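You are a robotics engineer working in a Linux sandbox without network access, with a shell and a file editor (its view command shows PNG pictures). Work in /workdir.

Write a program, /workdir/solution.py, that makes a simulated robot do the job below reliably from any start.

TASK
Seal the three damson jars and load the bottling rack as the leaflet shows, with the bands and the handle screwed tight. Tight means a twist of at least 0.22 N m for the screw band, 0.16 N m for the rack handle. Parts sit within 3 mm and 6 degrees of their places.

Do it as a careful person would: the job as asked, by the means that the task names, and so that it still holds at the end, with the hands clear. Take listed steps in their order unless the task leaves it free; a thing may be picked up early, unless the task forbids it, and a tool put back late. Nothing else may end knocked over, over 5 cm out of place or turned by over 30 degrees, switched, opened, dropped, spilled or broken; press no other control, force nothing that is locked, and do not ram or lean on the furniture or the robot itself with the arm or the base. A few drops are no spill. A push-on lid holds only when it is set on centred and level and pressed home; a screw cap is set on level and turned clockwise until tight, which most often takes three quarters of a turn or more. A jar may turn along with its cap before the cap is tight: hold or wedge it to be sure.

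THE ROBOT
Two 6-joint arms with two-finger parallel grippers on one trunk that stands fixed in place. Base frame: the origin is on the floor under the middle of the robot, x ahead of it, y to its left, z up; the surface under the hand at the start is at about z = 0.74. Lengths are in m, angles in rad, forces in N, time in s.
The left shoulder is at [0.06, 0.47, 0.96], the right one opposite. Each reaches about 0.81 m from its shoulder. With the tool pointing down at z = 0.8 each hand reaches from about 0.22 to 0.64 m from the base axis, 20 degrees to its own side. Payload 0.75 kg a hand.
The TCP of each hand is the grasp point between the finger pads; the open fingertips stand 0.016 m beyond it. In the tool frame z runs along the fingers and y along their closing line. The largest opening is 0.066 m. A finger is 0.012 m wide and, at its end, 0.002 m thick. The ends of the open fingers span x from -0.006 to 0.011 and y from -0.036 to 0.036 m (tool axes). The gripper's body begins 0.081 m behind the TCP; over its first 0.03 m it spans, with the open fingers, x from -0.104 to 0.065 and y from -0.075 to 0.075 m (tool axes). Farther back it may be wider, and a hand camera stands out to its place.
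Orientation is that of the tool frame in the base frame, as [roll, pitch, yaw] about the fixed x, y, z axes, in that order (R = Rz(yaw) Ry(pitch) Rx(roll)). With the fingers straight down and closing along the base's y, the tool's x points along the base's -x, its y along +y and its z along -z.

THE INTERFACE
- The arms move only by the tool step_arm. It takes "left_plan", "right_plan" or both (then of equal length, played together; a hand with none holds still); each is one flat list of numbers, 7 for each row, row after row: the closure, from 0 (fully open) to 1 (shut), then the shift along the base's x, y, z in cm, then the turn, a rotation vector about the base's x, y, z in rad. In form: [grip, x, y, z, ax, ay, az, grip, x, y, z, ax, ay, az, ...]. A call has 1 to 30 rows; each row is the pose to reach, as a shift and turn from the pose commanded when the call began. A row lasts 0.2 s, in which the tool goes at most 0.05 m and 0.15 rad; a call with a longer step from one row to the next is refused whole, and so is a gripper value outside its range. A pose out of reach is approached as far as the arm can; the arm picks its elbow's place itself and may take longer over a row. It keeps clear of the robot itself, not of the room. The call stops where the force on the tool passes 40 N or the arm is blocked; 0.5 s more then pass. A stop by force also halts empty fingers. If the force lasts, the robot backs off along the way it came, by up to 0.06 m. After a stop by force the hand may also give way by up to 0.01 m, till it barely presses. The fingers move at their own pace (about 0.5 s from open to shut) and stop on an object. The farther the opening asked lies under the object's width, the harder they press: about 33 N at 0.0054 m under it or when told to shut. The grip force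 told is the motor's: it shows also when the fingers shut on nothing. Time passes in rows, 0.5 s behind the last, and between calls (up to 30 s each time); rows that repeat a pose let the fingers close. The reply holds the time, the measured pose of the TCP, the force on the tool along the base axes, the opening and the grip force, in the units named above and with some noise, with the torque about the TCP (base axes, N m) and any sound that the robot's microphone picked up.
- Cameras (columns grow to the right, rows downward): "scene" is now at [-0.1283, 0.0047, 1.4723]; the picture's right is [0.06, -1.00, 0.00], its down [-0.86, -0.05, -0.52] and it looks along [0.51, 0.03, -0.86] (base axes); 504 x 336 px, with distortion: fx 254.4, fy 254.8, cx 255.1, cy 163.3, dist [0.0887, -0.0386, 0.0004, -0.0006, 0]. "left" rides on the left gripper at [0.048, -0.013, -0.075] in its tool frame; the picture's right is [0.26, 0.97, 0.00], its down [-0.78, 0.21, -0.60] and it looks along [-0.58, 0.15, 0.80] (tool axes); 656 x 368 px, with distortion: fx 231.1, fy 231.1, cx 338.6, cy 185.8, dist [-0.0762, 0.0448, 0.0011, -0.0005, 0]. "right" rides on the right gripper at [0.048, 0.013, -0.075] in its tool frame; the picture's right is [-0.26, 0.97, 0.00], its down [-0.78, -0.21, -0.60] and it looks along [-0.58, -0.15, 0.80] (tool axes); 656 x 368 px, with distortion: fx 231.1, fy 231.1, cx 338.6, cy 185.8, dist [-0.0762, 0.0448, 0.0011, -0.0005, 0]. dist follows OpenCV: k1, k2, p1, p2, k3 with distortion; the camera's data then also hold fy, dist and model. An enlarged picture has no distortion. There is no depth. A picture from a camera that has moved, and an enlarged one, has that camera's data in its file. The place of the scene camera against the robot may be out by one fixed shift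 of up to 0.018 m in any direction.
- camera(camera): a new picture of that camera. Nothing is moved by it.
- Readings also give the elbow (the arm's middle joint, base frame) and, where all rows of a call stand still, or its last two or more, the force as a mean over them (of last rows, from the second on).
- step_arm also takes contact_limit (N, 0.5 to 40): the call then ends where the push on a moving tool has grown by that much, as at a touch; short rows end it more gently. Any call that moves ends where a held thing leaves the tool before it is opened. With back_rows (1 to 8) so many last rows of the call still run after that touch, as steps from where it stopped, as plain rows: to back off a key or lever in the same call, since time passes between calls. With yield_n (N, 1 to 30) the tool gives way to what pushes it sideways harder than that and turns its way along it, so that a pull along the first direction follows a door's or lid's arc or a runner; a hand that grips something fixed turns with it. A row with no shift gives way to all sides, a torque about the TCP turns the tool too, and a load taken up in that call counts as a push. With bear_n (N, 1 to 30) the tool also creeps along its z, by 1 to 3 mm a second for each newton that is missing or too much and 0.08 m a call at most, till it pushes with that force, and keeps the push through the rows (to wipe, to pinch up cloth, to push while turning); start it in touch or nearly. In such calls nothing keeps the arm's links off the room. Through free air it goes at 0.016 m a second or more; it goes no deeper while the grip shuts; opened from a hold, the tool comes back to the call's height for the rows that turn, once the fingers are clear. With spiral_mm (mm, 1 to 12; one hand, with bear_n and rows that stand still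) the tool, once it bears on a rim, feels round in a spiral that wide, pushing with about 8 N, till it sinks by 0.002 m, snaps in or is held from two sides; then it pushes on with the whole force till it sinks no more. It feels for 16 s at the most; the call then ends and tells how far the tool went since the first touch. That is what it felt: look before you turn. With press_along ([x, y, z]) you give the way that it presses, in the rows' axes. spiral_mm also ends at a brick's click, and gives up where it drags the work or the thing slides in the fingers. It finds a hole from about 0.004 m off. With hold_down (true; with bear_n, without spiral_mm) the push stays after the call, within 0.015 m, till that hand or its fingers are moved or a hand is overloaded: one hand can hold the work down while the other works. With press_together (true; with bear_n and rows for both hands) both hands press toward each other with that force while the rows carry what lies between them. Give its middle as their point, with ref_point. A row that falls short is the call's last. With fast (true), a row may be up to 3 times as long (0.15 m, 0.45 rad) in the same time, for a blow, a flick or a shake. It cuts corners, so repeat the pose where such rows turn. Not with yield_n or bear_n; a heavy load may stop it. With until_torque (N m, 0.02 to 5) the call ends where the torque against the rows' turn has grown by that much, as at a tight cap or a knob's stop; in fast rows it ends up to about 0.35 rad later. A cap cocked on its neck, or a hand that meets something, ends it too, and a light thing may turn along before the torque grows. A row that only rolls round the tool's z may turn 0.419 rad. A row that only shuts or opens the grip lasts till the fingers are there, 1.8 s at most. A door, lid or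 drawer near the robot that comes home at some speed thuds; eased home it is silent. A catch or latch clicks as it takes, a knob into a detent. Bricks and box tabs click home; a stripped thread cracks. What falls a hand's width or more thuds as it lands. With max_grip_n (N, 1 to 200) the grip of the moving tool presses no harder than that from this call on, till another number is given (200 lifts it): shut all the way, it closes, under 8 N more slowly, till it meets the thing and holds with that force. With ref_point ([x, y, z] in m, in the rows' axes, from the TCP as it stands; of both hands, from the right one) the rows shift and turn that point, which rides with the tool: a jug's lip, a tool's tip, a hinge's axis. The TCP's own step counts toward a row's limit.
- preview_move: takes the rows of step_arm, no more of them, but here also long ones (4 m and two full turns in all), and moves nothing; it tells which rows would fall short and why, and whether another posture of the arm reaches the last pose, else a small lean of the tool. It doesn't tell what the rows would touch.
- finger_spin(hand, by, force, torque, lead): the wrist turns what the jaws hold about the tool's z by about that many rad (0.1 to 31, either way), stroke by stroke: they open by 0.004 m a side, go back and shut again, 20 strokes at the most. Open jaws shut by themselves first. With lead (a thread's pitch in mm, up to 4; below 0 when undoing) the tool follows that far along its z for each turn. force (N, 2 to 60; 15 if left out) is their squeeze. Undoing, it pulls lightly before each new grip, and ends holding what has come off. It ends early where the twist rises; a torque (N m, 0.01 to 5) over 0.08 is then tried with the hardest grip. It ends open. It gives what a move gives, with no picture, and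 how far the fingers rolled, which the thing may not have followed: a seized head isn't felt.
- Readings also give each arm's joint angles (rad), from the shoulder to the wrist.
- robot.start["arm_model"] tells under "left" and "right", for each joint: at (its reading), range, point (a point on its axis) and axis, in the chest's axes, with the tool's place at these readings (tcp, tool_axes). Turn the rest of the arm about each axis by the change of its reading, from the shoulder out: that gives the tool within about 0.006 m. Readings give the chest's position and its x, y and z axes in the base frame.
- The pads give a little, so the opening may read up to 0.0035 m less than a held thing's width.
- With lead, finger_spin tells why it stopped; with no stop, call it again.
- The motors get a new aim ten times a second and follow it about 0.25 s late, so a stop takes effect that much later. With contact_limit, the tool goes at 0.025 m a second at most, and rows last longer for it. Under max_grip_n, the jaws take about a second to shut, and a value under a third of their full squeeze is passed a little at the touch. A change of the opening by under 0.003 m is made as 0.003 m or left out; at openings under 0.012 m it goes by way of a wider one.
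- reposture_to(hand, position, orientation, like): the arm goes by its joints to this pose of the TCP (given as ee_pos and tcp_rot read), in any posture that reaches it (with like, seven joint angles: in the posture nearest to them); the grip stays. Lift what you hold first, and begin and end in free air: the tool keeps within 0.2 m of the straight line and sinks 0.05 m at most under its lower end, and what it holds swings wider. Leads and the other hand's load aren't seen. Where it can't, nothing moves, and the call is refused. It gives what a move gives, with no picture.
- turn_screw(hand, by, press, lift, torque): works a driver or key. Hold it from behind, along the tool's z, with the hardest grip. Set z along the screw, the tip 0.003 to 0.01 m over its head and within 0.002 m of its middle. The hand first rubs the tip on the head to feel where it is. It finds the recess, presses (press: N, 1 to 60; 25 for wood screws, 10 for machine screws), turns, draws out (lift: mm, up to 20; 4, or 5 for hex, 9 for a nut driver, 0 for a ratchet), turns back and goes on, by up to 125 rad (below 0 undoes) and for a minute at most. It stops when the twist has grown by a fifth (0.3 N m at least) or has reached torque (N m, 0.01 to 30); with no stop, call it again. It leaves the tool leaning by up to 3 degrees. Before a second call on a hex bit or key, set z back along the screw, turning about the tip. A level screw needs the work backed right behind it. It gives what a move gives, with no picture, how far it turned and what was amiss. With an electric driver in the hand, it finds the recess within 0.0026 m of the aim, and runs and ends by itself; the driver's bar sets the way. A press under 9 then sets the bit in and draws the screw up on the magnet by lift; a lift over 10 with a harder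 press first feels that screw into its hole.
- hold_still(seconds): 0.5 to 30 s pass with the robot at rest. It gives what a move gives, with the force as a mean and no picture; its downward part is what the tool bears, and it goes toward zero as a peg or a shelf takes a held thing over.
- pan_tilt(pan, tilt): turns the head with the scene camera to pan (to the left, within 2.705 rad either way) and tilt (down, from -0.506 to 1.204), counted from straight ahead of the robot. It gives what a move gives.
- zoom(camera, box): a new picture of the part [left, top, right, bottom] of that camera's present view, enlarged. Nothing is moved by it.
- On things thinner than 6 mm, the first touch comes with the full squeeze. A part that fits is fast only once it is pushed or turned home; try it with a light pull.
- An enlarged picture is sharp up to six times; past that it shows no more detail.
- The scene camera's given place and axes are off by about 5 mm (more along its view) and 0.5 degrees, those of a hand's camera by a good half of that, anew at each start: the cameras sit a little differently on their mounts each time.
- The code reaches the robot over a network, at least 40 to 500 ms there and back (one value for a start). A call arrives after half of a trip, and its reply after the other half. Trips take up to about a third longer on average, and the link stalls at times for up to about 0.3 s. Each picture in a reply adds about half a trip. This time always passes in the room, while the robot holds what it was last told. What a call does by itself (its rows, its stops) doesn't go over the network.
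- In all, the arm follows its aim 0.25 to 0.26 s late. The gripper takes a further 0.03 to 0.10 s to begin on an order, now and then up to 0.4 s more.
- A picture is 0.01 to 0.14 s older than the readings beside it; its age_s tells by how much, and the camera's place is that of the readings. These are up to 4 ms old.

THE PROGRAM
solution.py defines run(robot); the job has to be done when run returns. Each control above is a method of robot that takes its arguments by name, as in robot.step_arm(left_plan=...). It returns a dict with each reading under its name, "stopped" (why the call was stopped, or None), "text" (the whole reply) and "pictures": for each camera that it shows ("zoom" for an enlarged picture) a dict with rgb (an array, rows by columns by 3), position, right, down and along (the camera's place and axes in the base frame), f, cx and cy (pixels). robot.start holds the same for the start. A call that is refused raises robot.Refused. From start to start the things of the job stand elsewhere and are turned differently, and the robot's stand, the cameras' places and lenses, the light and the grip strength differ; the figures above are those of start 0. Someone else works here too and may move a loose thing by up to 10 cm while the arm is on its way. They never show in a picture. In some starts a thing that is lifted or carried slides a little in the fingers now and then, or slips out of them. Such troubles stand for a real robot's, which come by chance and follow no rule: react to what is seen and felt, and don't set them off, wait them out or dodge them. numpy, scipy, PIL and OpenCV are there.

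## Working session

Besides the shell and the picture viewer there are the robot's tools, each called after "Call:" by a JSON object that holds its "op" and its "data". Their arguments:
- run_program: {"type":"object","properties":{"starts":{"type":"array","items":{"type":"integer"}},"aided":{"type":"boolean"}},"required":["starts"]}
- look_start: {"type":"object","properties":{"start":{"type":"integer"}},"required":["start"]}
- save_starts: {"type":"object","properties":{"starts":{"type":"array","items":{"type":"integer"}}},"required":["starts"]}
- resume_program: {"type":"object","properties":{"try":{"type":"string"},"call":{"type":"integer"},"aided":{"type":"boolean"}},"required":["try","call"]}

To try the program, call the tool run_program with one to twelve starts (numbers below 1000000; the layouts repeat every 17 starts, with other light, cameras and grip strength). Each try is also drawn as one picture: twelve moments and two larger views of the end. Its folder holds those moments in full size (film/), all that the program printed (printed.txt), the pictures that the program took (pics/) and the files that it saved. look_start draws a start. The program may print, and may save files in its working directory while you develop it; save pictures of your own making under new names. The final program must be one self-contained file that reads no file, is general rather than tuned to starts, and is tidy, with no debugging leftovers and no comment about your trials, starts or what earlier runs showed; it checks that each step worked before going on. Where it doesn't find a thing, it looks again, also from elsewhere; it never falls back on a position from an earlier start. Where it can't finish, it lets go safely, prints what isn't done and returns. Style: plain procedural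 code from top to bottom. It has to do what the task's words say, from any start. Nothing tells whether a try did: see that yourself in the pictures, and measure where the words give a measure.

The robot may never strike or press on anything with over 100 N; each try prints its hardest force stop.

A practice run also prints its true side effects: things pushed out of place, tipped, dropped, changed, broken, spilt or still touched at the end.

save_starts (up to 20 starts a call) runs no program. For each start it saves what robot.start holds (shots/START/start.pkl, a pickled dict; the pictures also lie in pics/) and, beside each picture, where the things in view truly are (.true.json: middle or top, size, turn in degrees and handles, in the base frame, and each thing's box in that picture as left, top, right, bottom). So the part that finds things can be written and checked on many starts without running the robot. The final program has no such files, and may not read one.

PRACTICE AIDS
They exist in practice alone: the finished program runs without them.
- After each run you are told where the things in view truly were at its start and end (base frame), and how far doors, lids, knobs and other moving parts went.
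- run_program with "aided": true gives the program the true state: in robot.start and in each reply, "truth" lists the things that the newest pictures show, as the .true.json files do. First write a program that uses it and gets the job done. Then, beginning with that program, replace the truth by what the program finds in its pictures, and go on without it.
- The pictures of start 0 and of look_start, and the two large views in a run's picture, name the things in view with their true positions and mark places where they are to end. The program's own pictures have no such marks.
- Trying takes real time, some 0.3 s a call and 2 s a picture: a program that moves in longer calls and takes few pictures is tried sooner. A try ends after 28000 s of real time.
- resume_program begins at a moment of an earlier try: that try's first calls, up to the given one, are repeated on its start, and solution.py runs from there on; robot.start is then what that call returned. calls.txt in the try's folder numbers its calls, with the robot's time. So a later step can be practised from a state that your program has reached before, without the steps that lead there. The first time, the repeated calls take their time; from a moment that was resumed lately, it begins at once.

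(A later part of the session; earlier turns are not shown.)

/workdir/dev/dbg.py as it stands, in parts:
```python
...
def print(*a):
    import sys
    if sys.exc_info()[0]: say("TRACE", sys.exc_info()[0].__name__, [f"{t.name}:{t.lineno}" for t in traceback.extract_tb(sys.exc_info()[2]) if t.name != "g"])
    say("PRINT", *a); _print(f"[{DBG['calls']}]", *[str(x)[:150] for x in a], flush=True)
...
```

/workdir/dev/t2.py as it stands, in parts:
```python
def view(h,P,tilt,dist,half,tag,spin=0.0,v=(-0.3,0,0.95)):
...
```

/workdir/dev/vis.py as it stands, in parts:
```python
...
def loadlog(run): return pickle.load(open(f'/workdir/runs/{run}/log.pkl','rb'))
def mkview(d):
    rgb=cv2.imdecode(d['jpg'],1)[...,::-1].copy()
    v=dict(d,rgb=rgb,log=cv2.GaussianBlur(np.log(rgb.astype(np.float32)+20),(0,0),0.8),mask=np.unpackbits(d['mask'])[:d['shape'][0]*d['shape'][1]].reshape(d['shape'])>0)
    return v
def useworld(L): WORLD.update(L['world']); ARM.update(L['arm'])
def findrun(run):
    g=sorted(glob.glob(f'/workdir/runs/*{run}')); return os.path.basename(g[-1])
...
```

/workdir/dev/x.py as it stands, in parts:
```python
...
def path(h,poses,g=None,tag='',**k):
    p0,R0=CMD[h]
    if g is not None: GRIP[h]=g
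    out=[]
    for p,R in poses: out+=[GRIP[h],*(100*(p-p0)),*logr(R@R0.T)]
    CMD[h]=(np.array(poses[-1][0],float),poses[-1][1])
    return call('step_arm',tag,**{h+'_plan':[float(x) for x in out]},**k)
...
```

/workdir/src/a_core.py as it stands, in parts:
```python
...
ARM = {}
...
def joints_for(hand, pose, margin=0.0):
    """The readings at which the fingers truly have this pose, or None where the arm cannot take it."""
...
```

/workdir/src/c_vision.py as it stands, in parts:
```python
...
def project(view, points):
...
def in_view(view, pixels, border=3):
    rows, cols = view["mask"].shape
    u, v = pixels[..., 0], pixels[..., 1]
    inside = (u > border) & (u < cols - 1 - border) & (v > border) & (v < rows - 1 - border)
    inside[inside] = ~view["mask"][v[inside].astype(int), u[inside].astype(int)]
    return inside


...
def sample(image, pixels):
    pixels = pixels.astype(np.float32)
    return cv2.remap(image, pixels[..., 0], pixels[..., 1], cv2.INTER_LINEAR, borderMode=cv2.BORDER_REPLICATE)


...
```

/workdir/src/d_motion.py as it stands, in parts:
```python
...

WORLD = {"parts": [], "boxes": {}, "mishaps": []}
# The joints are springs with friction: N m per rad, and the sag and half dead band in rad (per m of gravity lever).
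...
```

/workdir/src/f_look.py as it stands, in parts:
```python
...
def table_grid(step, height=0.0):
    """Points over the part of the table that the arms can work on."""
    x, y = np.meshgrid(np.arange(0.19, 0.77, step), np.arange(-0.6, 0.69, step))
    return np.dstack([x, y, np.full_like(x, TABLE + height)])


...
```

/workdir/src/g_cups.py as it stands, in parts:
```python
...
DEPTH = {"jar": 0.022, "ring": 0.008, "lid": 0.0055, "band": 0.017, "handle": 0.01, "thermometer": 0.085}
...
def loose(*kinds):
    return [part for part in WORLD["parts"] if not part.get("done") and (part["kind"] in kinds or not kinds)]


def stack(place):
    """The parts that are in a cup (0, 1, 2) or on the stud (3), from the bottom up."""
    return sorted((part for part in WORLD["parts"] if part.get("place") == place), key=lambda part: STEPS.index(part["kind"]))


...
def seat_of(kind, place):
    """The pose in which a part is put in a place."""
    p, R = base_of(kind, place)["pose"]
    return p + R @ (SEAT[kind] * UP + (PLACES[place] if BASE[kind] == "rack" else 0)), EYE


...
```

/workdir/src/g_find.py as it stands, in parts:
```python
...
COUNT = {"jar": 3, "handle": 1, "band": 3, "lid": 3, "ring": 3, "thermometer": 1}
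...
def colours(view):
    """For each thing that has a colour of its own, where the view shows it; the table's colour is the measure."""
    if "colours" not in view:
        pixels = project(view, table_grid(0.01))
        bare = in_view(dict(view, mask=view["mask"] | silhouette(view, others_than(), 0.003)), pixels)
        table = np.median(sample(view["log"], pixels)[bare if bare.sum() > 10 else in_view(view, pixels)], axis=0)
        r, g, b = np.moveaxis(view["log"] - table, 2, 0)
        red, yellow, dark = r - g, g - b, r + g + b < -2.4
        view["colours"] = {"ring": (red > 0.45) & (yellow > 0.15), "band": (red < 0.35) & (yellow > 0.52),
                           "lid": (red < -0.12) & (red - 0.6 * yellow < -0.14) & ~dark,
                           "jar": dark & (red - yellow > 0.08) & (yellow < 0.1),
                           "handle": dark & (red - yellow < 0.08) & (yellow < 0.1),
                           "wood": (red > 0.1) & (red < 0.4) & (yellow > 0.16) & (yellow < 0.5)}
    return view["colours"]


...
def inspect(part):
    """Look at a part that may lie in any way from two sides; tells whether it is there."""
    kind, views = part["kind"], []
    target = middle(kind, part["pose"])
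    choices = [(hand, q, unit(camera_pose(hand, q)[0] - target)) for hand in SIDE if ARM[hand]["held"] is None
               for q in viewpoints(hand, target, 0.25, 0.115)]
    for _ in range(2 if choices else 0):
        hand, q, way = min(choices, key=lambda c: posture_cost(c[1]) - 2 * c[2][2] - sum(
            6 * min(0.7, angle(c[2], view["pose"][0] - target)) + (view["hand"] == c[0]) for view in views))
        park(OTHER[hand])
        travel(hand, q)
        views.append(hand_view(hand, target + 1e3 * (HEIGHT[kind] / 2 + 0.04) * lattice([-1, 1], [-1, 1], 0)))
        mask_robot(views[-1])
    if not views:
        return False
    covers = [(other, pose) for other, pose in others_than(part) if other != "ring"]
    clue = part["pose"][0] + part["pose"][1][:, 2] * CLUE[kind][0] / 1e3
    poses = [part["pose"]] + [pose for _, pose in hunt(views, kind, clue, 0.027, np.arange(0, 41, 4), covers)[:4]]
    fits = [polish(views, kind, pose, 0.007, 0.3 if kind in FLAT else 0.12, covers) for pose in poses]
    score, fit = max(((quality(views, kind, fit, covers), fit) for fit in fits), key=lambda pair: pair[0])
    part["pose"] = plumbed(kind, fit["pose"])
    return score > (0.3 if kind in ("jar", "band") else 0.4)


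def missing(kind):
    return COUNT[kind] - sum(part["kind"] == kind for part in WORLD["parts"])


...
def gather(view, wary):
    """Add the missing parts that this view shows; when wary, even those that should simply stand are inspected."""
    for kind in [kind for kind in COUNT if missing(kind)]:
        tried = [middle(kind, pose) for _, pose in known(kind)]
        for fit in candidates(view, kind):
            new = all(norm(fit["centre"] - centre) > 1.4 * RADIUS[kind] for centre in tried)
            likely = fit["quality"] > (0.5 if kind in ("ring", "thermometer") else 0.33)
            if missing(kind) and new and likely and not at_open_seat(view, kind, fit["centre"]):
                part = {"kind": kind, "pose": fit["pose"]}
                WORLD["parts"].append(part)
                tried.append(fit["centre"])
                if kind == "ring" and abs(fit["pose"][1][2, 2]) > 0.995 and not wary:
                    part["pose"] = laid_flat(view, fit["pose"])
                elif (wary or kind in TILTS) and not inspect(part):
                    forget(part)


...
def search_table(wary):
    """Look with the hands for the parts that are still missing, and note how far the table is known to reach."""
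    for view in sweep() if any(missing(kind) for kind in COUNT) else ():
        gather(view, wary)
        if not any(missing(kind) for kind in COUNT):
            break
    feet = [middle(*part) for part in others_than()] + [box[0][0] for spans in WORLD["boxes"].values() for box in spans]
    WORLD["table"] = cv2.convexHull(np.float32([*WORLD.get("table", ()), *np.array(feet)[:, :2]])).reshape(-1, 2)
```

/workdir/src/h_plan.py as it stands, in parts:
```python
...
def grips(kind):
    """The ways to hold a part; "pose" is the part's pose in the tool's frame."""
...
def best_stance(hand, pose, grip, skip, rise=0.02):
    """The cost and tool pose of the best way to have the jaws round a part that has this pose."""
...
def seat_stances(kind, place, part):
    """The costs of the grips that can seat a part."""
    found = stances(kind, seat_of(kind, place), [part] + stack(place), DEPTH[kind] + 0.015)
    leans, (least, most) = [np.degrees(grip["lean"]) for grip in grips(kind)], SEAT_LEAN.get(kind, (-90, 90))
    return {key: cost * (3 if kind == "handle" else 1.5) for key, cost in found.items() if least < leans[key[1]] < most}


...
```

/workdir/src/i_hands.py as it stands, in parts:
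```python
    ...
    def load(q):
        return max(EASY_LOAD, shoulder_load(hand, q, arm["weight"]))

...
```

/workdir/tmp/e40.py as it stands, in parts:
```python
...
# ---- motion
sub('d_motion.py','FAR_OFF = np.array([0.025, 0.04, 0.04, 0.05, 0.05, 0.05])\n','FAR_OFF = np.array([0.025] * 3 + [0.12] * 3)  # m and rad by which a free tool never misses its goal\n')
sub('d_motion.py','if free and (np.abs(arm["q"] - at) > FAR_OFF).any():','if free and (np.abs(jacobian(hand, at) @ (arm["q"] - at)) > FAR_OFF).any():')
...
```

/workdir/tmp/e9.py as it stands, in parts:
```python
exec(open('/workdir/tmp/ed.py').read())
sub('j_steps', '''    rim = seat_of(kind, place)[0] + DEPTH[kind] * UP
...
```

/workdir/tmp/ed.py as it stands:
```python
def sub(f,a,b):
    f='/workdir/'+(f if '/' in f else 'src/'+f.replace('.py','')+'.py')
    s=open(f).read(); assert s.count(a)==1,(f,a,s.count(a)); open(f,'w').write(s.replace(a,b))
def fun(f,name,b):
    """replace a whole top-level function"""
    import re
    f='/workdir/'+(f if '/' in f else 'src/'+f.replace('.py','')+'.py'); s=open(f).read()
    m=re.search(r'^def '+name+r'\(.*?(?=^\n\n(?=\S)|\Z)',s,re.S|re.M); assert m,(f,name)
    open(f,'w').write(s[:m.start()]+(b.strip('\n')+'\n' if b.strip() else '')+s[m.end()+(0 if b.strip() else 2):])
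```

```bash
cd /workdir; cat tmp/dl.sh; grep -n "cand.*ring\|inspect\|SURVEY\|missing\|PLAN\|GONE" runs/039_start167/debug.txt | cut -c1-190 | head -70
```

```text
# dl.sh RUN from to [exclude regex]
awk -F'[][]' -v a=$2 -v b=$3 '$2>=a && $2<=b' runs/*start$1/debug.txt | grep -v "twist\|snap${4:+\\|$4}" | sed 's/  */ /g' | cut -c1-170
5:[73] SURVEY False
8:[93]   inspect v17 handle True [0.66, 0.67, 0.66, 0.4, 0.67] handle [310, -294, 757] tilt 89 err [2.6, -0.9, 1.3] t89
11:[93]   cand v16 ring 1.00@[458, -359, 753] 1.00@[461, -273, 753] 0.87@[506, -182, 766]
12:[97]   inspect v19 ring False [0.2, 0.2, 0.07, 0.2, 0.05] ring [504, -182, 769] tilt 45 err [1.3, 0.2, 1.5] t135
14:[101]   inspect v21 thermometer True [0.5, 0.23, 0.28, 0.23, 0.23] thermometer [526, -185, 791] tilt 179 err [1.3, 1.0, 1.6] t180
15:[101] surveyed, missing {'ring': 1}
16:[104]   cand v23 ring 
17:[106]   cand v24 ring 
18:[109]   cand v25 ring 
19:[111]   cand v26 ring 
20:[114]   cand v27 ring 
21:[116]   cand v28 ring 
22:[119]   cand v29 ring 0.91@[509, -183, 763] 0.00@[486, -170, 760]
23:[123]   inspect v30 ring False [0.2, 0.22, 0.23, 0.15, 0.2] ring [504, -182, 768] tilt 43 err [1.3, 0.1, 1.3] t135
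24:[125]   cand v32 ring 0.17@[515, -195, 763]
25:[128]   cand v33 ring 
26:[130]   cand v34 ring 
27:[133]   cand v35 ring 0.81@[505, -183, 766]
28:[137]   inspect v36 ring False [0.31, 0.31, 0.21, 0.31, 0.16] ring [504, -182, 768] tilt 44 err [1.4, 0.3, 1.2] t135
29:[139]   cand v38 ring 
30:[139] searched, missing {'ring': 1}
32:[139] PLAN jar [304, 312, 786] tilt 0 err [-0.3, -0.1, -0.1] t0 left lean 35 w 0.053 -> 2
66:[144] SURVEY True
81:[165]   inspect v41 jar True [0.52, 0.59] jar [292, 262, 789] tilt 0 err [-0.6, -0.5, 3.3] t0
82:[165]   cand v40 ring 0.87@[507, -183, 765]
83:[170]   inspect v43 ring False [0.22, 0.22, 0.2, 0.15, 0.22] ring [504, -182, 768] tilt 43 err [1.3, 0.2, 1.4] t135
84:[170] surveyed, missing {'ring': 1}
85:[173]   cand v45 ring 
86:[175]   cand v46 ring 
87:[178]   cand v47 ring 
88:[180]   cand v48 ring 
89:[183]   cand v49 ring 
90:[185]   cand v50 ring 
91:[188]   cand v51 ring 0.91@[507, -183, 764] 0.04@[494, -154, 763]
92:[192]   inspect v52 ring False [0.32, 0.32, 0.12, 0.32, 0.32] ring [504, -182, 768] tilt 44 err [1.4, 0.4, 0.9] t135
93:[194]   cand v54 ring 0.25@[514, -194, 764] 0.12@[505, -169, 748]
94:[197]   cand v55 ring 
95:[199]   cand v56 ring 
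96:[202]   cand v57 ring 0.81@[506, -183, 766]
97:[206]   inspect v58 ring False [0.25, 0.25, 0.2, 0.25, 0.21] ring [504, -183, 768] tilt 44 err [1.2, -0.1, 1.5] t135
98:[208]   cand v60 ring 
99:[208] searched, missing {'ring': 1}
101:[208] PLAN jar [292, 262, 789] tilt 0 err [-0.6, -0.5, 3.3] t0 left lean 24 w 0.053 -> 2
118:[236] PLAN jar [623, 324, 786] tilt 0 err [-1.0, 2.0, -0.1] t0 left lean 24 w 0.053 -> 1
135:[259] PLAN jar [454, 234, 786] tilt 0 err [0.2, 0.2, -0.1] t0 left lean 12 w 0.053 -> 0
151:[284] SURVEY True
163:[301]   cand v76 ring 0.85@[507, -183, 764]
164:[305]   inspect v77 ring False [0.24, 0.24, 0.15, 0.25, 0.17] ring [504, -182, 768] tilt 44 err [1.2, 0.2, 1.5] t135
165:[305] surveyed, missing {'ring': 1}
169:[308]   cand v79 ring 
170:[310]   cand v80 ring 
171:[313]   cand v81 ring 
172:[315]   cand v82 ring 
173:[318]   cand v83 ring 
174:[320]   cand v84 ring 
175:[323]   cand v85 ring 0.91@[507, -183, 765] 0.04@[497, -152, 763]
176:[327]   inspect v86 ring False [0.29, 0.3, 0.16, 0.3, 0.18] ring [504, -182, 768] tilt 44 err [1.4, 0.2, 1.1] t135
177:[329]   cand v88 ring 0.27@[513, -192, 765]
178:[332]   cand v89 ring 
179:[334]   cand v90 ring 
180:[337]   cand v91 ring 0.80@[506, -183, 766] 0.03@[511, -212, 766]
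181:[341]   inspect v92 ring False [0.26, 0.26, 0.15, 0.26, 0.17] ring [504, -182, 768] tilt 44 err [1.2, 0.1, 1.4] t135
182:[343]   cand v94 ring 
183:[343] searched, missing {'ring': 1}
185:[343] PLAN ring [453, -356, 759] tilt 0 err [3.2, -0.1, 0.2] t0 right lean 12 w 0.005 -> 1
198:[370] PLAN ring [457, -271, 759] tilt 0 err [2.7, 0.7, 0.2] t0 right lean 35 w 0.005 -> 0
219:[393] SURVEY True
229:[411]   cand v103 ring 0.87@[506, -182, 765]
230:[415]   inspect v104 ring False [0.09, 0.09, 0.04, 0.09, 0.04] ring [504, -182, 768] tilt 44 err [1.5, 0.3, 1.3] t135
231:[415] surveyed, missing {'ring': 1}
```

```bash
cd /workdir && cat tmp/v5.py; cat dev/vis.py | head -60; python3 tmp/v5.py 039_start167 19,20,30,31,36,37
```

```text
# v5.py RUN id,id,... [size] : whole views with fits
exec(open('/workdir/dev/vis.py').read())
ims=[];lab=[]; size=int(sys.argv[-1]) if sys.argv[-1].isdigit() and len(sys.argv)%2==0 else 520
for run,ids in zip(sys.argv[1::2],sys.argv[2::2]):
  L=loadlog(findrun(run))
  for i in map(int,ids.split(',')):
    d=L['views'][i]; v=mkview(d); im=((v['rgb']/255.)**.75*255); im[v['mask']]+=(0,0,25); im=np.clip(im,0,255).astype(np.uint8); k=size/im.shape[1]; im=cv2.resize(im,None,fx=k,fy=k,interpolation=cv2.INTER_CUBIC if k>1 else cv2.INTER_AREA)
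    for j,f in enumerate(d['fits']):
        for kind,pose in f['now']:
            p=seen_edges(v,kind,pose,f['covers'])[1]
            for u in ((p+.5)*k)[in_view(v,p)].astype(int): cv2.circle(im,(int(u[0]),int(u[1])),int(size>700),[(0,255,255),(255,255,0),(255,0,255)][j%3],-1)
    ims.append(im); lab.append(f"v{i} "+" ".join(f"{f['parts'][0][0]} {f['fit']['good']:.2f}" for f in d['fits']))
sheet(ims,cols=min(len(ims),1600//size),labels=lab)
import sys,pickle,glob,os
for f in sorted(glob.glob('/workdir/src/[a-y]_*.py')): exec(compile(open(f).read(),f,'exec'))
np.set_printoptions(precision=2,suppress=True,linewidth=200)
def overlay(view,parts,k=2,crop=True,covers=(),gamma=1.0,pad=25):
    im=cv2.resize(view['rgb'],None,fx=k,fy=k,interpolation=cv2.INTER_CUBIC); A=[]
    if gamma!=1: im=((im/255.)**gamma*255).astype(np.uint8)
    for i,(kind,pose) in enumerate(parts):
        P,p,n=seen_edges(view,kind,pose,covers); ok=in_view(view,p); A+=list(p[ok])
        for q,o in zip(p,ok): cv2.circle(im,(int((q[0]+.5)*k),int((q[1]+.5)*k)),1,[(0,255,255),(255,255,0),(255,0,255),(0,255,0)][i%4] if o else (90,90,255),-1)
    if crop and A:
        A=np.array(A); a=np.maximum(0,(A.min(0)-pad)*k).astype(int); b=((A.max(0)+pad)*k).astype(int); im=im[a[1]:b[1],a[0]:b[0]]
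    return im
def sheet(ims,out='/workdir/tmp/a.png',cols=3,size=None,labels=None):
    if size: ims=[cv2.resize(i,None,fx=min(size[0]/i.shape[1],size[1]/i.shape[0]),fy=min(size[0]/i.shape[1],size[1]/i.shape[0]),interpolation=cv2.INTER_AREA) for i in ims]
    w=max(i.shape[1] for i in ims);h=max(i.shape[0] for i in ims)
    W=np.zeros((h*((len(ims)+cols-1)//cols),w*cols,3),np.uint8)
    for j,im in enumerate(ims):
        W[(j//cols)*h:(j//cols)*h+im.shape[0],(j%cols)*w:(j%cols)*w+im.shape[1]]=im
        if labels: cv2.putText(W,str(labels[j]),((j%cols)*w+3,(j//cols)*h+14),0,0.5,(255,255,255),3); cv2.putText(W,str(labels[j]),((j%cols)*w+3,(j//cols)*h+14),0,0.5,(0,0,160),1)
    cv2.imwrite(out,W[...,::-1])
def loadlog(run): return pickle.load(open(f'/workdir/runs/{run}/log.pkl','rb'))
def mkview(d):
    rgb=cv2.imdecode(d['jpg'],1)[...,::-1].copy()
    v=dict(d,rgb=rgb,log=cv2.GaussianBlur(np.log(rgb.astype(np.float32)+20),(0,0),0.8),mask=np.unpackbits(d['mask'])[:d['shape'][0]*d['shape'][1]].reshape(d['shape'])>0)
    return v
def useworld(L): WORLD.update(L['world']); ARM.update(L['arm'])
def findrun(run):
    g=sorted(glob.glob(f'/workdir/runs/*{run}')); return os.path.basename(g[-1])
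def crop(view,parts,covers=(),size=380,pad=20,gamma=0.8,dots=True,around=None):
    im=((view['rgb']/255.)**gamma*255); im[view['mask']]+=(0,0,25); im=np.clip(im,0,255).astype(np.uint8)
    pts=[seen_edges(view,k,pose,list(covers)+parts[:i]+parts[i+1:])[1] for i,(k,pose) in enumerate(parts)]; A=np.vstack(pts) if around is None else project(view,around); A=A[in_view(dict(view,mask=view['mask']&False),A)]
    if not len(A): A=np.array([[0,0],im.shape[1::-1]])
    a=np.maximum(0,A.min(0)-pad).astype(int); b=np.minimum(im.shape[1::-1],A.max(0)+pad).astype(int)
    k=size/max(b-a); im=cv2.resize(im[a[1]:b[1],a[0]:b[0]],None,fx=k,fy=k,interpolation=cv2.INTER_CUBIC if k>1 else cv2.INTER_AREA)
    for i,p in enumerate(pts if dots else []):
        for u in ((p-a+.5)*k)[in_view(view,p)].astype(int): cv2.circle(im,(int(u[0]),int(u[1])),int(size>500),[(0,255,255),(255,255,0),(255,0,255)][i%3],-1)
    return im
```

View /workdir/tmp/a.png

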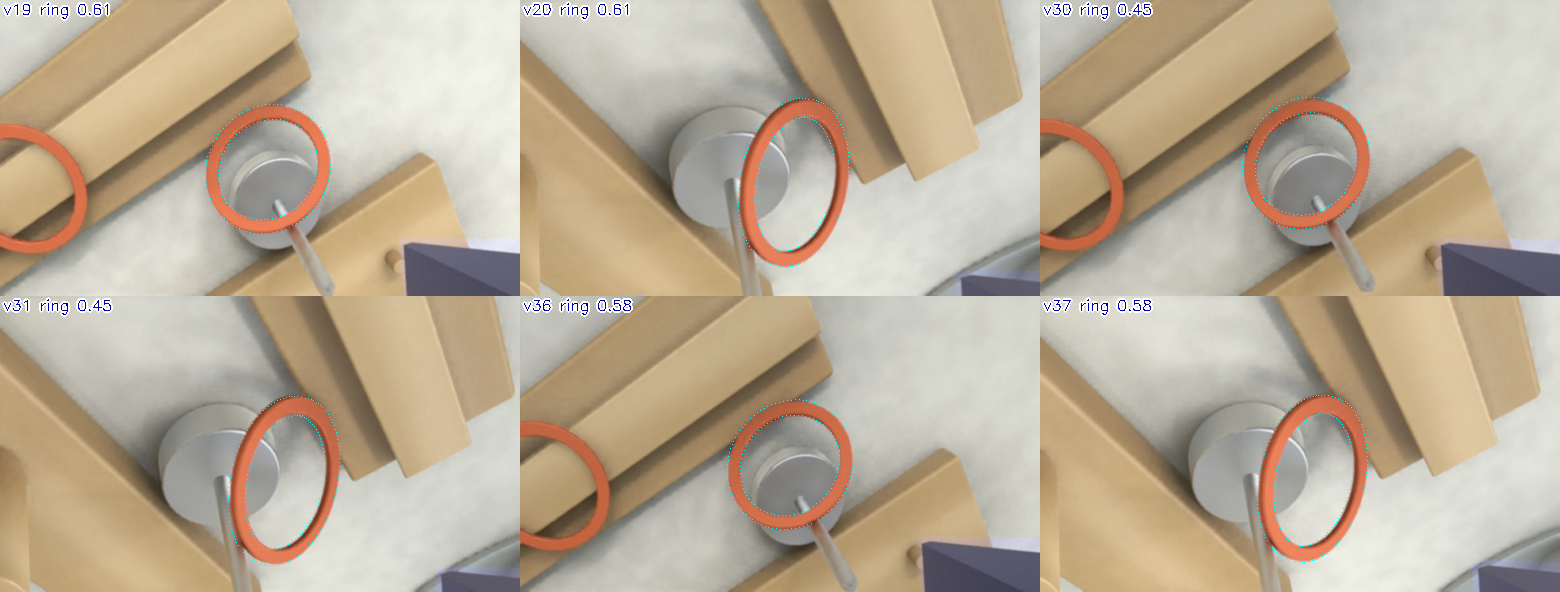

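```bash
cd /workdir && cat > tmp/c1.py <<'EOF'
exec(open('/workdir/dev/vis.py').read())
for run in sys.argv[1:]:
    L=loadlog(findrun(run)); useworld(L)
    WORLD['parts']=[WORLD['rack']]
    res={}
    for d in L['views'][14:]:
        if 'hand' not in d: continue
        if d['call']>330: break
        v=mkview(d); px=project(v,table_grid(0.01)); ok=in_view(v,px)
        if ok.sum()<30: continue
        S=sample(v['log'],px)[ok]
        old=np.median(S,0); y=S[:,0]-S[:,2]
        new=np.median(S[y<np.percentile(y,25)+0.1],0)
        res.setdefault(d['hand'],[]).append([d['id'],old[0]-old[1],old[1]-old[2],old.mean(),new[0]-new[1],new[1]-new[2],new.mean()])
    for h,R in res.items():
        R=np.array(R); print(run,h,len(R)); print('  min',R.min(0)[1:],'\n  med',np.median(R,0)[1:],'\n  max',R.max(0)[1:])
EOF
python3 tmp/c1.py 039_start167 039_start150 039_start139 039_start162
```

```text
039_start167 right 37
  min [-0.01  0.03  5.04 -0.01  0.05  5.22] 
  med [0.03 0.07 5.22 0.   0.06 5.34] 
  max [0.15 0.27 5.4  0.01 0.07 5.43]
039_start167 left 34
  min [-0.    0.04  4.89 -0.03  0.03  5.  ] 
  med [0.02 0.06 5.28 0.01 0.06 5.29] 
  max [0.09 0.16 5.42 0.02 0.07 5.42]
039_start150 right 29
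  min [-0.07  0.05  4.93 -0.12  0.03  5.03] 
  med [0.08 0.09 5.27 0.06 0.08 5.32] 
  max [0.27 0.31 5.42 0.08 0.18 5.53]
039_start150 left 17
  min [-0.01  0.04  4.65  0.02  0.03  5.15] 
  med [0.05 0.08 5.23 0.04 0.07 5.28] 
  max [0.57 0.21 5.38 0.05 0.1  5.47]
039_start139 right 15
  min [0.04 0.04 4.92 0.03 0.05 5.26] 
  med [0.06 0.07 5.34 0.06 0.06 5.35] 
  max [0.18 0.31 5.43 0.06 0.08 5.48]
039_start139 left 30
  min [-0.05  0.04  4.97 -0.2   0.05  4.93] 
  med [0.04 0.08 5.35 0.03 0.07 5.37] 
  max [0.13 0.21 5.49 0.05 0.18 5.51]
039_start162 right 29
  min [-0.04  0.06  4.87 -0.2   0.05  5.07] 
  med [0.08 0.11 5.37 0.06 0.07 5.38] 
  max [0.32 0.32 5.53 0.11 0.16 5.54]
039_start162 left 19
  min [-0.02  0.05  4.84 -0.05  0.02  5.12] 
  med [0.02 0.06 5.21 0.02 0.06 5.25] 
  max [0.1  0.15 5.43 0.03 0.11 5.44]
```

```bash
cd /workdir && cat > tmp/e10.py <<'EOF'
exec(open('/workdir/tmp/ed.py').read())
sub('g_find', '''        table = np.median(sample(view["log"], pixels)[bare if bare.sum() > 10 else in_view(view, pixels)], axis=0)
''', '''        table = sample(view["log"], pixels)[bare if bare.sum() > 10 else in_view(view, pixels)]
        warmth = table[:, 0] - table[:, 2]
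        table = np.median(table[np.abs(warmth - np.sort(warmth)[len(warmth) // 4]) < 0.1], axis=0)
''')
sub('g_find', '''    """For each thing that has a colour of its own, where the view shows it; the table's colour is the measure."""''',
 '''    """For each thing that has a colour of its own, where the view shows it; the table, cooler than wood, is the measure."""''')
sub('g_find', '''return score > (0.3 if kind in ("jar", "band") else 0.4)''', '''return score > WORLD["strictness"] * (0.3 if kind in ("jar", "band") else 0.4)''')
sub('g_find', '''likely = fit["quality"] > (0.5 if''', '''likely = fit["quality"] > WORLD["strictness"] * (0.5 if''')
sub('g_find', '''    """Look with the hands for the parts that are still missing, and note how far the table is known to reach."""
''', '''    """Look with the hands for the parts that are still missing, and note how far the table is known to reach.

    After a search in vain, the next one settles for poorer matches.
    """
''')
sub('g_find', '''    feet = [middle''', '''    WORLD["strictness"] = max(0.5, 0.8 * WORLD["strictness"]) if any(missing(kind) for kind in COUNT) else 1.0
    feet = [middle''')
sub('d_motion', '''"mishaps": []}''', '''"mishaps": [], "strictness": 1.0}''')
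EOF
python3 tmp/e10.py; sh tmp/dl.sh 139 365 460 "cand\|jar good\|rack good" | head -70
```

```text
[366] gripped lid [368, -205, 746] tilt 1 err [0.4, 2.7, 0.8] t0 width 0.0512 force 22.4 off [-0.1 -1. -0.2] moved [0.1 0.1 0.2]
[370] fit v69 lid good 0.95 n 187 motion [-0.4 -0.4 -4.5 0.3 3. 0.3] at [443.6 130.3 899.3]
[370] fit v69 ring good 0.61 n 174 motion [-0.7 -0.7 1. -1.4 3.8 -0. ] at [460.8 149.8 829. ]
[383] settled 1.3 [-0.2 -0.1 -2.3]
[383] over [0.2 0.5 8.2]
[384] over [-0.6 0.1 2.5]
[385] over [0.5 1.1 5.2]
[388] fit v70 lid good 0.98 n 197 motion [ -0. -0. 0. 17.6 -10.3 0.2] at [440.2 149.7 871.2]
[388] fit v70 ring good 0.73 n 199 motion [1.5 0.6 0. 1.3 0.1 0. ] at [461.8 150.5 829.4]
[388] TRACE RuntimeError ['load:2373', 'make_move:2346', 'put_in:2169', 'look_over:2070']
[388] PRINT Trying again: the lid cannot be put in as it lies in the fingers.
[392] fit v71 lid good 0.93 n 270 motion [-0. 0.2 0.1 2.5 2.1 1.7] at [ 389.2 -199.7 793.2]
[398] fit v72 lid good 0.92 n 256 motion [-0.2 -1.4 -0.5 -9.8 -3.3 1.9] at [ 391.8 -201.6 745.7]
[398] SURVEY True
[416] fit v73 handle good 0.77 n 130 motion [-2.4 -1.7 -0. -0. 0.1 4.2] at [ 432.2 -335.1 757.1]
[416] fit v73 band good 0.70 n 86 motion [ 0.5 0.2 -0.2 -9.7 10. -0. ] at [392.4 515.2 751.4]
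[416] fit v73 band good 0.66 n 87 motion [ 0.1 0.2 -0.2 -6.5 6.1 0. ] at [371.3 392.9 751.4]
[416] fit v73 band good 0.59 n 70 motion [ 1.4 -1.1 -0.1 -0.3 16.2 -0. ] at [694.1 481.6 751.6]
[416] fit v73 lid good 0.85 n 61 motion [-1.9 -2.4 -0.1 6.9 19.2 -0.1] at [ 389.9 -204. 745.5]
[416] fit v73 thermometer good 0.85 n 88 motion [ -0.8 -0.9 -0. 10.5 -12.7 7.8] at [494.4 400.4 752.6]
[416] surveyed, missing {}
[416] searched, missing {}
[416] PLAN lid [392, -202, 746] tilt 1 err [0.1, 2.2, 0.7] t0 right lean 45 w 0.052 -> 0
[419] fit v74 lid good 0.92 n 260 motion [-0.1 -0.3 -0.1 1.1 0.3 0. ] at [ 391.8 -201.9 745.5]
[421] fit v75 lid good 0.94 n 321 motion [-0.2 0.3 0.4 -2.9 -1.9 0. ] at [ 391.6 -201.6 746. ]
[425] gripped lid [392, -202, 746] tilt 1 err [-0.2, 2.1, 1.0] t0 width 0.0512 force 22.1 off [ 0.5 -0.2 -0.6] moved [-0. -0.1 0.1]
[429] fit v76 lid good 0.81 n 164 motion [ -1. -1.3 0.4 29.1 -18.3 0. ] at [440.3 131.3 900. ]
[429] fit v76 ring good 0.64 n 188 motion [ 0.7 0.2 0.6 1.8 -0.4 0. ] at [461.8 150.6 829.1]
[429] TRACE RuntimeError ['load:2373', 'make_move:2346', 'put_in:2169', 'look_over:2070']
[429] PRINT Trying again: the lid cannot be put in as it lies in the fingers.
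[432] fit v77 lid good 0.93 n 237 motion [ 0.2 -0.9 -1.3 30.3 18.6 1.1] at [ 388.3 -201.2 794.4]
[438] fit v78 lid good 0.88 n 240 motion [ -0.3 -1.2 -0.2 -13. -2.3 2.1] at [ 390.7 -200.8 745.8]
[438] SURVEY True
[456] fit v79 handle good 0.77 n 130 motion [-2.3 -1.7 -0. 0.5 0.3 4.2] at [ 432.2 -335.1 757.1]
[456] fit v79 band good 0.69 n 86 motion [ 0.5 0.2 -0.2 -11.3 11. -0. ] at [392.4 515.2 751.4]
[456] fit v79 band good 0.67 n 87 motion [ 0.2 0.2 -0.2 -4.9 6.4 -0. ] at [371.3 392.9 751.4]
[456] fit v79 band good 0.59 n 70 motion [ 1.4 -1.1 -0.1 0.4 16.8 -0. ] at [694.1 481.6 751.6]
[456] fit v79 lid good 0.83 n 61 motion [-1.9 -2.2 -0.1 8.3 18.8 -0.1] at [ 388.8 -203. 745.7]
[456] fit v79 thermometer good 0.89 n 88 motion [ -0.8 -0.9 -0. 11. -13.3 8.2] at [494.4 400.4 752.6]
[456] surveyed, missing {}
[456] searched, missing {}
[456] PLAN lid [391, -201, 746] tilt 1 err [-0.1, 2.0, 0.8] t0 right lean -45 w 0.052 -> 0
[459] fit v80 lid good 0.78 n 175 motion [ 0.8 -0.5 -2.7 4.7 5.2 -0. ] at [ 391.5 -201.3 743.1]
```

```bash
cd /workdir && ls runs/039_start139/ | head -30 | tr '\n' ' '; for s in 139 155 156; do echo == $s; grep "PLAN lid\|PRINT\|SITS.*lid" runs/039_start$s/debug.txt | cut -c1-150 | head -14; done; cat tmp/r7.py
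```

```text
calls.txt debug.txt film film.png log.pkl pics printed.txt snap_1012.pkl snap_1039.pkl snap_1060.pkl snap_1083.pkl snap_116.pkl snap_149.pkl snap_177.pkl snap_204.pkl snap_228.pkl snap_258.pkl snap_281.pkl snap_305.pkl snap_330.pkl snap_357.pkl snap_416.pkl snap_456.pkl snap_499.pkl snap_526.pkl snap_540.pkl snap_559.pkl snap_576.pkl snap_592.pkl snap_608.pkl == 139
[182] PRINT Trying again: the jar is not where it was.
[305] PLAN lid [410, -113, 745] tilt 0 err [-0.9, -0.6, -0.5] t0 left lean 35 w 0.052 -> 2
[330] SITS True lid [-0.5  1.4  0.5] tilt 0.4 lid:[562, 92, 836] y-146 t0 jar:[562, 91, 790] y68 t0
[330] PLAN lid [354, -294, 744] tilt 0 err [-1.4, -0.6, -0.5] t0 right lean 24 w 0.052 -> 1
[357] SITS True lid [-1.2  2.   0.5] tilt 0.4 lid:[461, 38, 836] y-147 t0 jar:[462, 38, 790] y-171 t0
[357] PLAN lid [367, -208, 745] tilt 0 err [-1.9, -1.1, -0.5] t0 right lean 45 w 0.052 -> 0
[388] PRINT Trying again: the lid cannot be put in as it lies in the fingers.
[416] PLAN lid [392, -202, 746] tilt 1 err [0.1, 2.2, 0.7] t0 right lean 45 w 0.052 -> 0
[429] PRINT Trying again: the lid cannot be put in as it lies in the fingers.
[456] PLAN lid [391, -201, 746] tilt 1 err [-0.1, 2.0, 0.8] t0 right lean -45 w 0.052 -> 0
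[499] SITS True lid [-0.1  0.1  0.7] tilt 0.3 lid:[465, 151, 836] y115 t0 jar:[465, 151, 790] y35 t0
[1117] PRINT done jjHBBBlllrrrtj t 2440.8 real 3374 cpu 159 pictures 165
== 155
[289] PLAN lid [357, -189, 744] tilt 0 err [-0.1, -0.5, -0.5] t0 right lean 24 w 0.052 -> 1
[312] SITS True lid [1.1 1.6 0.2] tilt 0.5 lid:[432, 29, 836] y-173 t0 jar:[431, 29, 790] y121 t0
[312] PLAN lid [403, -411, 744] tilt 0 err [-1.1, -0.6, -0.5] t0 right lean 45 w 0.052 -> 2
[437] PRINT Trying again: the lid cannot be put in as it lies in the fingers.
[468] PLAN lid [427, -378, 745] tilt 1 err [-1.2, 0.4, -0.0] t0 right lean 45 w 0.052 -> 2
[495] PRINT Trying again: the lid cannot be put in as it lies in the fingers.
[525] PLAN lid [427, -377, 745] tilt 0 err [-2.3, 0.5, -0.4] t0 right lean -45 w 0.052 -> 2
[552] SITS True lid [ 0.   1.1 -0.7] tilt 2.6 lid:[471, 135, 836] y-91 t0 jar:[471, 135, 790] y31 t0
[552] PLAN lid [689, -337, 744] tilt 0 err [-1.3, -1.0, -0.5] t0 right lean 35 w 0.052 -> 0
[583] SITS True lid [0.4 1.8 1.3] tilt 0.6 lid:[359, 119, 836] y134 t0 jar:[358, 118, 790] y-133 t0
[1458] PRINT Trying again: the thermometer does not go into its place.
[1514] PRINT done jjjHBBBlllrrrt t 2722.5 real 3965 cpu 209 pictures 220
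== 156
[126] PRINT Trying again: the jar is not where it was.
[368] PLAN lid [412, -114, 745] tilt 0 err [-0.9, -0.7, -0.5] t0 left lean 35 w 0.052 -> 2
[402] SITS True lid [ 1.3 -0.5  0.4] tilt 0.6 lid:[564, 91, 836] y-148 t0 jar:[564, 91, 790] y137 t0
[402] PLAN lid [356, -296, 744] tilt 0 err [-1.4, -0.8, -0.5] t0 right lean 24 w 0.052 -> 1
[435] SITS True lid [ 1.1 -0.3  0.5] tilt 0.5 lid:[464, 36, 836] y-145 t0 jar:[464, 36, 790] y90 t0
[435] PLAN lid [369, -209, 744] tilt 0 err [-1.7, -1.3, -0.5] t0 right lean 45 w 0.052 -> 0
[449] PRINT Trying again: the lid cannot be put in as it lies in the fingers.
[476] PLAN lid [392, -199, 745] tilt 1 err [-0.3, -0.2, 0.1] t0 right lean 45 w 0.052 -> 0
[502] PRINT Trying again: the lid cannot be put in as it lies in the fingers.
[529] PLAN lid [391, -201, 745] tilt 1 err [-0.7, -0.1, 0.1] t0 right lean 12 w 0.052 -> (array([390., -40., 740.]), array([0., 0., 1.]))
[548] PLAN lid [390, -37, 745] tilt 0 err [-0.7, 0.5, 0.0] t0 left lean 24 w 0.052 -> 0
[576] SITS True lid [2.7 0.8 0.6] tilt 0.2 lid:[468, 152, 836] y-118 t0 jar:[467, 151, 790] y156 t0
[1404] PRINT done jjHBBBlllrrrtj t 2558.2 real 3597 cpu 193 pictures 193
exec(open('/workdir/dev/vis.py').read())
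import time
b=open('runs/038_start138/snap_179.pkl','rb').read()
for xy in [(0.67,-0.014),(0.68,0),(0.69,0.0),(0.70,0.0),(0.66,0.02),(0.64,0.0)]:
    a,w,_=pickle.loads(b); ARM.update(a); WORLD.clear(); WORLD.update(w,mishaps=[])
    j=loose('jar')[0]; j['pose']=(np.r_[xy,TABLE],EYE); print(xy,[round(norm((j['pose'][0]-SHOULDER[h])[:2]),3) for h in SIDE], 'leaflet',round(gap_to_boxes(carried(j['pose'],part_spheres('jar')),'leaflet'),3))
    for n in range(5):
        if not open_places('jar'): break
        try: part,(hand,g),goal=next_move('jar')
        except RuntimeError as e: print('  ',e); break
        G=grips(part['kind'])[g]; tool=stance(hand,part['pose'],G,[part]); arm=ARM[hand]
        arm.update(q=joints_for(hand,tool),held=part,weight=2.7,width=0.053); part.update(hand=hand,grip=G['pose'],hold=G)
        def drive(hand,path,**k): print('     way',len(path),path[0],path[-1],round(shoulder_load(hand,path[-1],2.7)*1e3,1)); ARM[hand]['q']=path[-1]
        def release(hand): part['pose']=shifted(compose(tool_pose(hand),part['grip']),-0.004*UP)
        print('  ',part['kind'],hand,round(np.degrees(G['lean'])),part['pose'][0],arm['q'],round(1e3*shoulder_load(hand,arm['q'],2.7),1),'->',goal if isinstance(goal,int) else goal[0])
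        if not draw_in(hand):
            if isinstance(goal,int): part.update(pose=seat_of('jar',goal),place=goal,done=True)
            else: part['pose']=goal
        part['hand']=None; arm.update(held=None,weight=0,width=0.066)
```

```bash
cd /workdir && sh tmp/dl.sh 155 312 440 "cand\|jar good\|rack good" | head -60; cat > tmp/r8.py <<'EOF'
exec(open('/workdir/dev/vis.py').read())
for f,place in (('039_start139/snap_357',0),('039_start155/snap_312',2),('039_start156/snap_435',0)):
    a,w,_=pickle.load(open(f'runs/{f}.pkl','rb')); ARM.update(a); WORLD.update(w)
    lid=loose('lid')[0]; G=grips('lid'); S=seat_stances('lid',place,lid)
    print(f)
    for (h,n),c in sorted(S.items(),key=lambda x:x[1]):
        if h=='right':
            t=best_stance(h,seat_of('lid',place),G[n],[lid]+stack(place),DEPTH['lid']+.015)[1]; print('  ',h,round(np.degrees(G[n]['lean'])),round(c,1),joints_for(h,t))
    print('   left best',min(c for (h,n),c in S.items() if h=='left'))
EOF
python3 tmp/r8.py
```

```text
[312] fit v58 lid good 0.87 n 205 motion [ 1.1 1.6 0.2 8. 0.3 -0.5] at [432.5 26. 836.5]
[312] SITS True lid [1.1 1.6 0.2] tilt 0.5 lid:[432, 29, 836] y-173 t0 jar:[431, 29, 790] y121 t0
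[312] PLAN lid [403, -411, 744] tilt 0 err [-1.1, -0.6, -0.5] t0 right lean 45 w 0.052 -> 2
[316] fit v59 lid good 0.90 n 266 motion [ -1.4 0.2 0.4 -11.3 0.6 0. ] at [ 401.1 -410.6 744.9]
[318] fit v60 lid good 0.92 n 321 motion [-0.3 0.2 0.5 -4.7 1. -0. ] at [ 400.8 -410.4 745.4]
[322] gripped lid [401, -410, 745] tilt 1 err [-2.8, -0.2, 0.4] t0 width 0.0511 force 23.9 off [-0.6 -1.2 0. ] moved [0.1 0. 0.1]
[326] fit v61 lid good 0.93 n 165 motion [-0.2 0. 0.2 -1.4 1.3 0.2] at [470.9 112.7 875.9]
[326] fit v61 ring good 0.67 n 215 motion [ 1.2 -1. -0.5 2.5 -0.7 -0. ] at [472.9 130.7 829.8]
[332] settled 0.9 [-0.1 0.3 0.6]
[332] over [ 0.4 0.9 11.1]
[333] over [0.1 1.3 7.2]
[334] over [-0.3 2.4 8.2]
[337] fit v62 lid good 0.67 n 165 motion [-0.3 0.1 0.7 24.6 -4.9 0.1] at [453.9 132.4 878.2]
[337] fit v62 ring good 0.67 n 226 motion [ 0.4 -0.1 0. -0.7 1.3 0. ] at [473.3 130.7 829.8]
[339] settled 0.9 [ 0.1 0.1 -0.8]
[339] over [0.5 0.7 9.7]
[340] over [0.1 0.4 5. ]
[341] over [-0.2 1.2 4.2]
[344] fit v63 lid good 0.70 n 159 motion [-5.8 -4.9 4.9 -1.1 33. 0.3] at [467.9 106.3 882.1]
[344] fit v63 ring good 0.67 n 212 motion [-0. 1. 0.3 2.1 -1.6 -0. ] at [473.3 131.7 830.1]
[349] settled 1.1 [0.1 0.3 2. ]
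[349] over [ 1.6 0.9 12.5]
[350] over [ 1.9 1.8 12.5]
[351] over [ 2.1 2.7 12.2]
[354] fit v64 lid good 0.80 n 155 motion [ -0.2 -0.2 -0.1 -13. 2.2 0. ] at [473.2 112.4 875.4]
[354] fit v64 ring good 0.67 n 223 motion [-0.4 0.7 -0.6 0.5 -0.2 -0. ] at [472.9 132.4 829.5]
[366] settled 1.2 [ 0. -0. 1.6]
[366] over [ 0.5 1.7 12.1]
[367] over [ 0.9 2.7 11.8]
[368] over [ 1.4 3. 17.3]
[371] fit v65 lid good 0.75 n 155 motion [ 0.2 0.2 0. -14.9 6.7 0. ] at [472.8 112.3 872.7]
[371] fit v65 ring good 0.65 n 223 motion [-0.1 0.7 0.3 0.9 0. 0. ] at [472.8 133. 829.9]
[374] settled 1.0 [-0.1 -0.1 0.9]
[374] over [-0.8 0.5 11.4]
[375] over [-0.3 1. 11.3]
[376] over [-0.4 1.3 11.2]
[379] fit v66 lid good 0.75 n 158 motion [ 0.4 0.4 -1.2 -38.5 20.9 0. ] at [473.1 113.1 874.6]
[379] fit v66 ring good 0.66 n 225 motion [-0.2 -0.4 0.1 -0.6 0.2 -0. ] at [472.6 132.6 829.9]
[389] settled 0.9 [-0.2 0.2 -0.4]
[389] over [ 0.3 -0.3 10.1]
[390] over [1. 0.4 9.8]
[391] over [1.1 0.7 9.8]
[394] fit v67 lid good 0.70 n 161 motion [ 1.1 0.9 -1.4 -38.5 15.3 -0.1] at [453.3 132.9 875.3]
[394] fit v67 ring good 0.68 n 237 motion [-0.4 0.1 0.1 -2.4 3.3 0. ] at [472.2 132.7 830. ]
[402] settled 1.0 [ 0.1 -0.2 0.7]
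[402] over [ 2.6 0.4 11.2]
[403] over [2.8 0.4 8.4]
[404] over [3.1 0.4 8.9]
[407] fit v68 lid good 0.71 n 163 motion [-0.7 -0.2 0.2 0.9 10.8 -0.1] at [471.9 132.5 859.8]
[407] fit v68 ring good 0.73 n 281 motion [-0.1 0.2 0.1 0.8 1.7 0. ] at [472.2 132.9 830.1]
[423] settled 1.4 [-0.2 -0.5 -0.8]
[423] over [1.6 1.5 9.7]
[424] over [1.9 2.2 8.2]
[425] over [2.1 2.4 8.3]
[428] fit v69 lid good 0.73 n 167 motion [ 2.9 -3.4 0.1 -35.9 -7.3 -0.2] at [474.2 130.5 860. ]
[428] fit v69 ring good 0.76 n 284 motion [-0.2 0. 0. 0.3 0.6 0. ] at [471.9 132.9 830.1]
[432] settled 0.9 [0.3 0.1 0.5]
[432] over [ 0.8 2.7 11. ]
[433] over [0.9 2.9 7.7]
[434] over [1.2 3.2 7.7]
039_start139/snap_357
   right 45 6.2 [ 1.01  1.17  0.49  0.01  0.67 -0.12]
   right -45 6.7 [ 1.07  1.15  0.58 -0.37  0.64 -2.72]
   left best 0.24516457654299323
039_start155/snap_312
   right 45 3.2 [ 0.94  1.07  0.71  0.17  0.58 -0.17]
   right -45 5.0 [ 1.01  1.06  0.74 -0.25  0.58 -2.72]
   left best 0.2684631133331499
039_start156/snap_435
   right 45 5.5 [ 1.01  1.17  0.52  0.01  0.65 -0.12]
   right -45 7.7 [ 1.07  1.17  0.52 -0.35  0.68 -2.74]
   left best 0.2466860302499418
```

```bash
cd /workdir && cat > tmp/s5.py <<'EOF'
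import glob,re,pickle,sys,os,numpy as np
rows=[]
for run in sorted(sum([glob.glob(f'runs/{r}_start*') for r in sys.argv[1:]],[])):
    if not os.path.exists(run+'/log.pkl') or not os.path.exists(run+'/debug.txt'): continue
    try: L=pickle.load(open(run+'/log.pkl','rb'))['log']
    except Exception: continue
    Q={e['n']:e['arm'] for e in L}; cur=None
    for line in open(run+'/debug.txt'):
        m=re.match(r'\[(\d+)\] (.*)',line)
        if not m: continue
        n,t=int(m[1]),m[2]
        p=re.match(r'PLAN (\w+) .* (left|right) lean (-?\d+) w \S+ -> (\d)$',t)
        if p: cur=dict(run=run[5:],n=n,kind=p[1],hand=p[2],lean=int(p[3]),tries=0,q=None,end=None); rows.append(cur)
        elif t.startswith('PLAN'): cur=None
        elif cur and 'settled' in t:
            cur['tries']+=1
            if cur['q'] is None: cur['q']=Q[n][cur['hand']]['q']
        elif cur and t.startswith('SITS'): cur['end']=t.split()[1]; cur=None
        elif cur and t.startswith('PRINT'): cur['end']='P:'+t[20:50]; cur=None
pickle.dump(rows,open('tmp/rows.pkl','wb'))
for kind in ('jar','ring','lid','band','handle','thermometer'):
    R=[r for r in rows if r['kind']==kind and r['q'] is not None]
    print(kind,len(R))
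    for lo,hi in ((0,.6),(.6,.8),(.8,1.0),(1.0,1.3),(1.3,3)):
        S=[r for r in R if lo<=r['q'][2]<hi]
        if S: print(f"   q2 {lo}-{hi}: n {len(S)} tries {np.mean([r['tries'] for r in S]):.2f} max {max(r['tries'] for r in S)} notok {sum(r['end']!='True' for r in S)}")
    for lo,hi in ((-90,-30),(-30,-1),(-1,30),(30,40),(40,90)):
        S=[r for r in R if lo<=r['lean']<hi]
        if S and kind in('lid','band','ring'): print(f"   lean {lo}-{hi}: n {len(S)} tries {np.mean([r['tries'] for r in S]):.2f} notok {sum(r['end']!='True' for r in S)}")
EOF
python3 tmp/s5.py 036 038 039
```

```text
jar 66
   q2 1.0-1.3: n 27 tries 1.00 max 1 notok 0
   q2 1.3-3: n 39 tries 1.33 max 14 notok 1
ring 59
   q2 0.6-0.8: n 7 tries 1.00 max 1 notok 1
   q2 0.8-1.0: n 9 tries 1.00 max 1 notok 1
   q2 1.0-1.3: n 32 tries 1.00 max 1 notok 4
   q2 1.3-3: n 11 tries 1.00 max 1 notok 3
   lean -1-30: n 32 tries 1.00 notok 5
   lean 30-40: n 22 tries 1.00 notok 4
   lean 40-90: n 5 tries 1.00 notok 0
lid 61
   q2 0-0.6: n 3 tries 1.00 max 1 notok 2
   q2 0.6-0.8: n 4 tries 3.00 max 9 notok 2
   q2 0.8-1.0: n 15 tries 1.13 max 2 notok 0
   q2 1.0-1.3: n 23 tries 1.74 max 11 notok 0
   q2 1.3-3: n 16 tries 1.00 max 1 notok 0
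   lean -90--30: n 3 tries 1.00 notok 0
   lean -1-30: n 32 tries 1.16 notok 0
   lean 30-40: n 18 tries 1.78 notok 0
   lean 40-90: n 8 tries 2.00 notok 4
band 58
   q2 0.8-1.0: n 4 tries 1.50 max 3 notok 0
   q2 1.0-1.3: n 24 tries 2.33 max 14 notok 2
   q2 1.3-3: n 30 tries 2.10 max 10 notok 1
   lean -1-30: n 49 tries 2.02 notok 0
   lean 30-40: n 6 tries 1.33 notok 1
   lean 40-90: n 3 tries 6.00 notok 2
handle 17
   q2 0.8-1.0: n 2 tries 1.00 max 1 notok 0
   q2 1.0-1.3: n 6 tries 3.50 max 9 notok 0
   q2 1.3-3: n 9 tries 2.33 max 5 notok 0
thermometer 18
   q2 0.8-1.0: n 1 tries 1.00 max 1 notok 0
   q2 1.0-1.3: n 5 tries 1.20 max 2 notok 0
   q2 1.3-3: n 12 tries 2.08 max 14 notok 1
```

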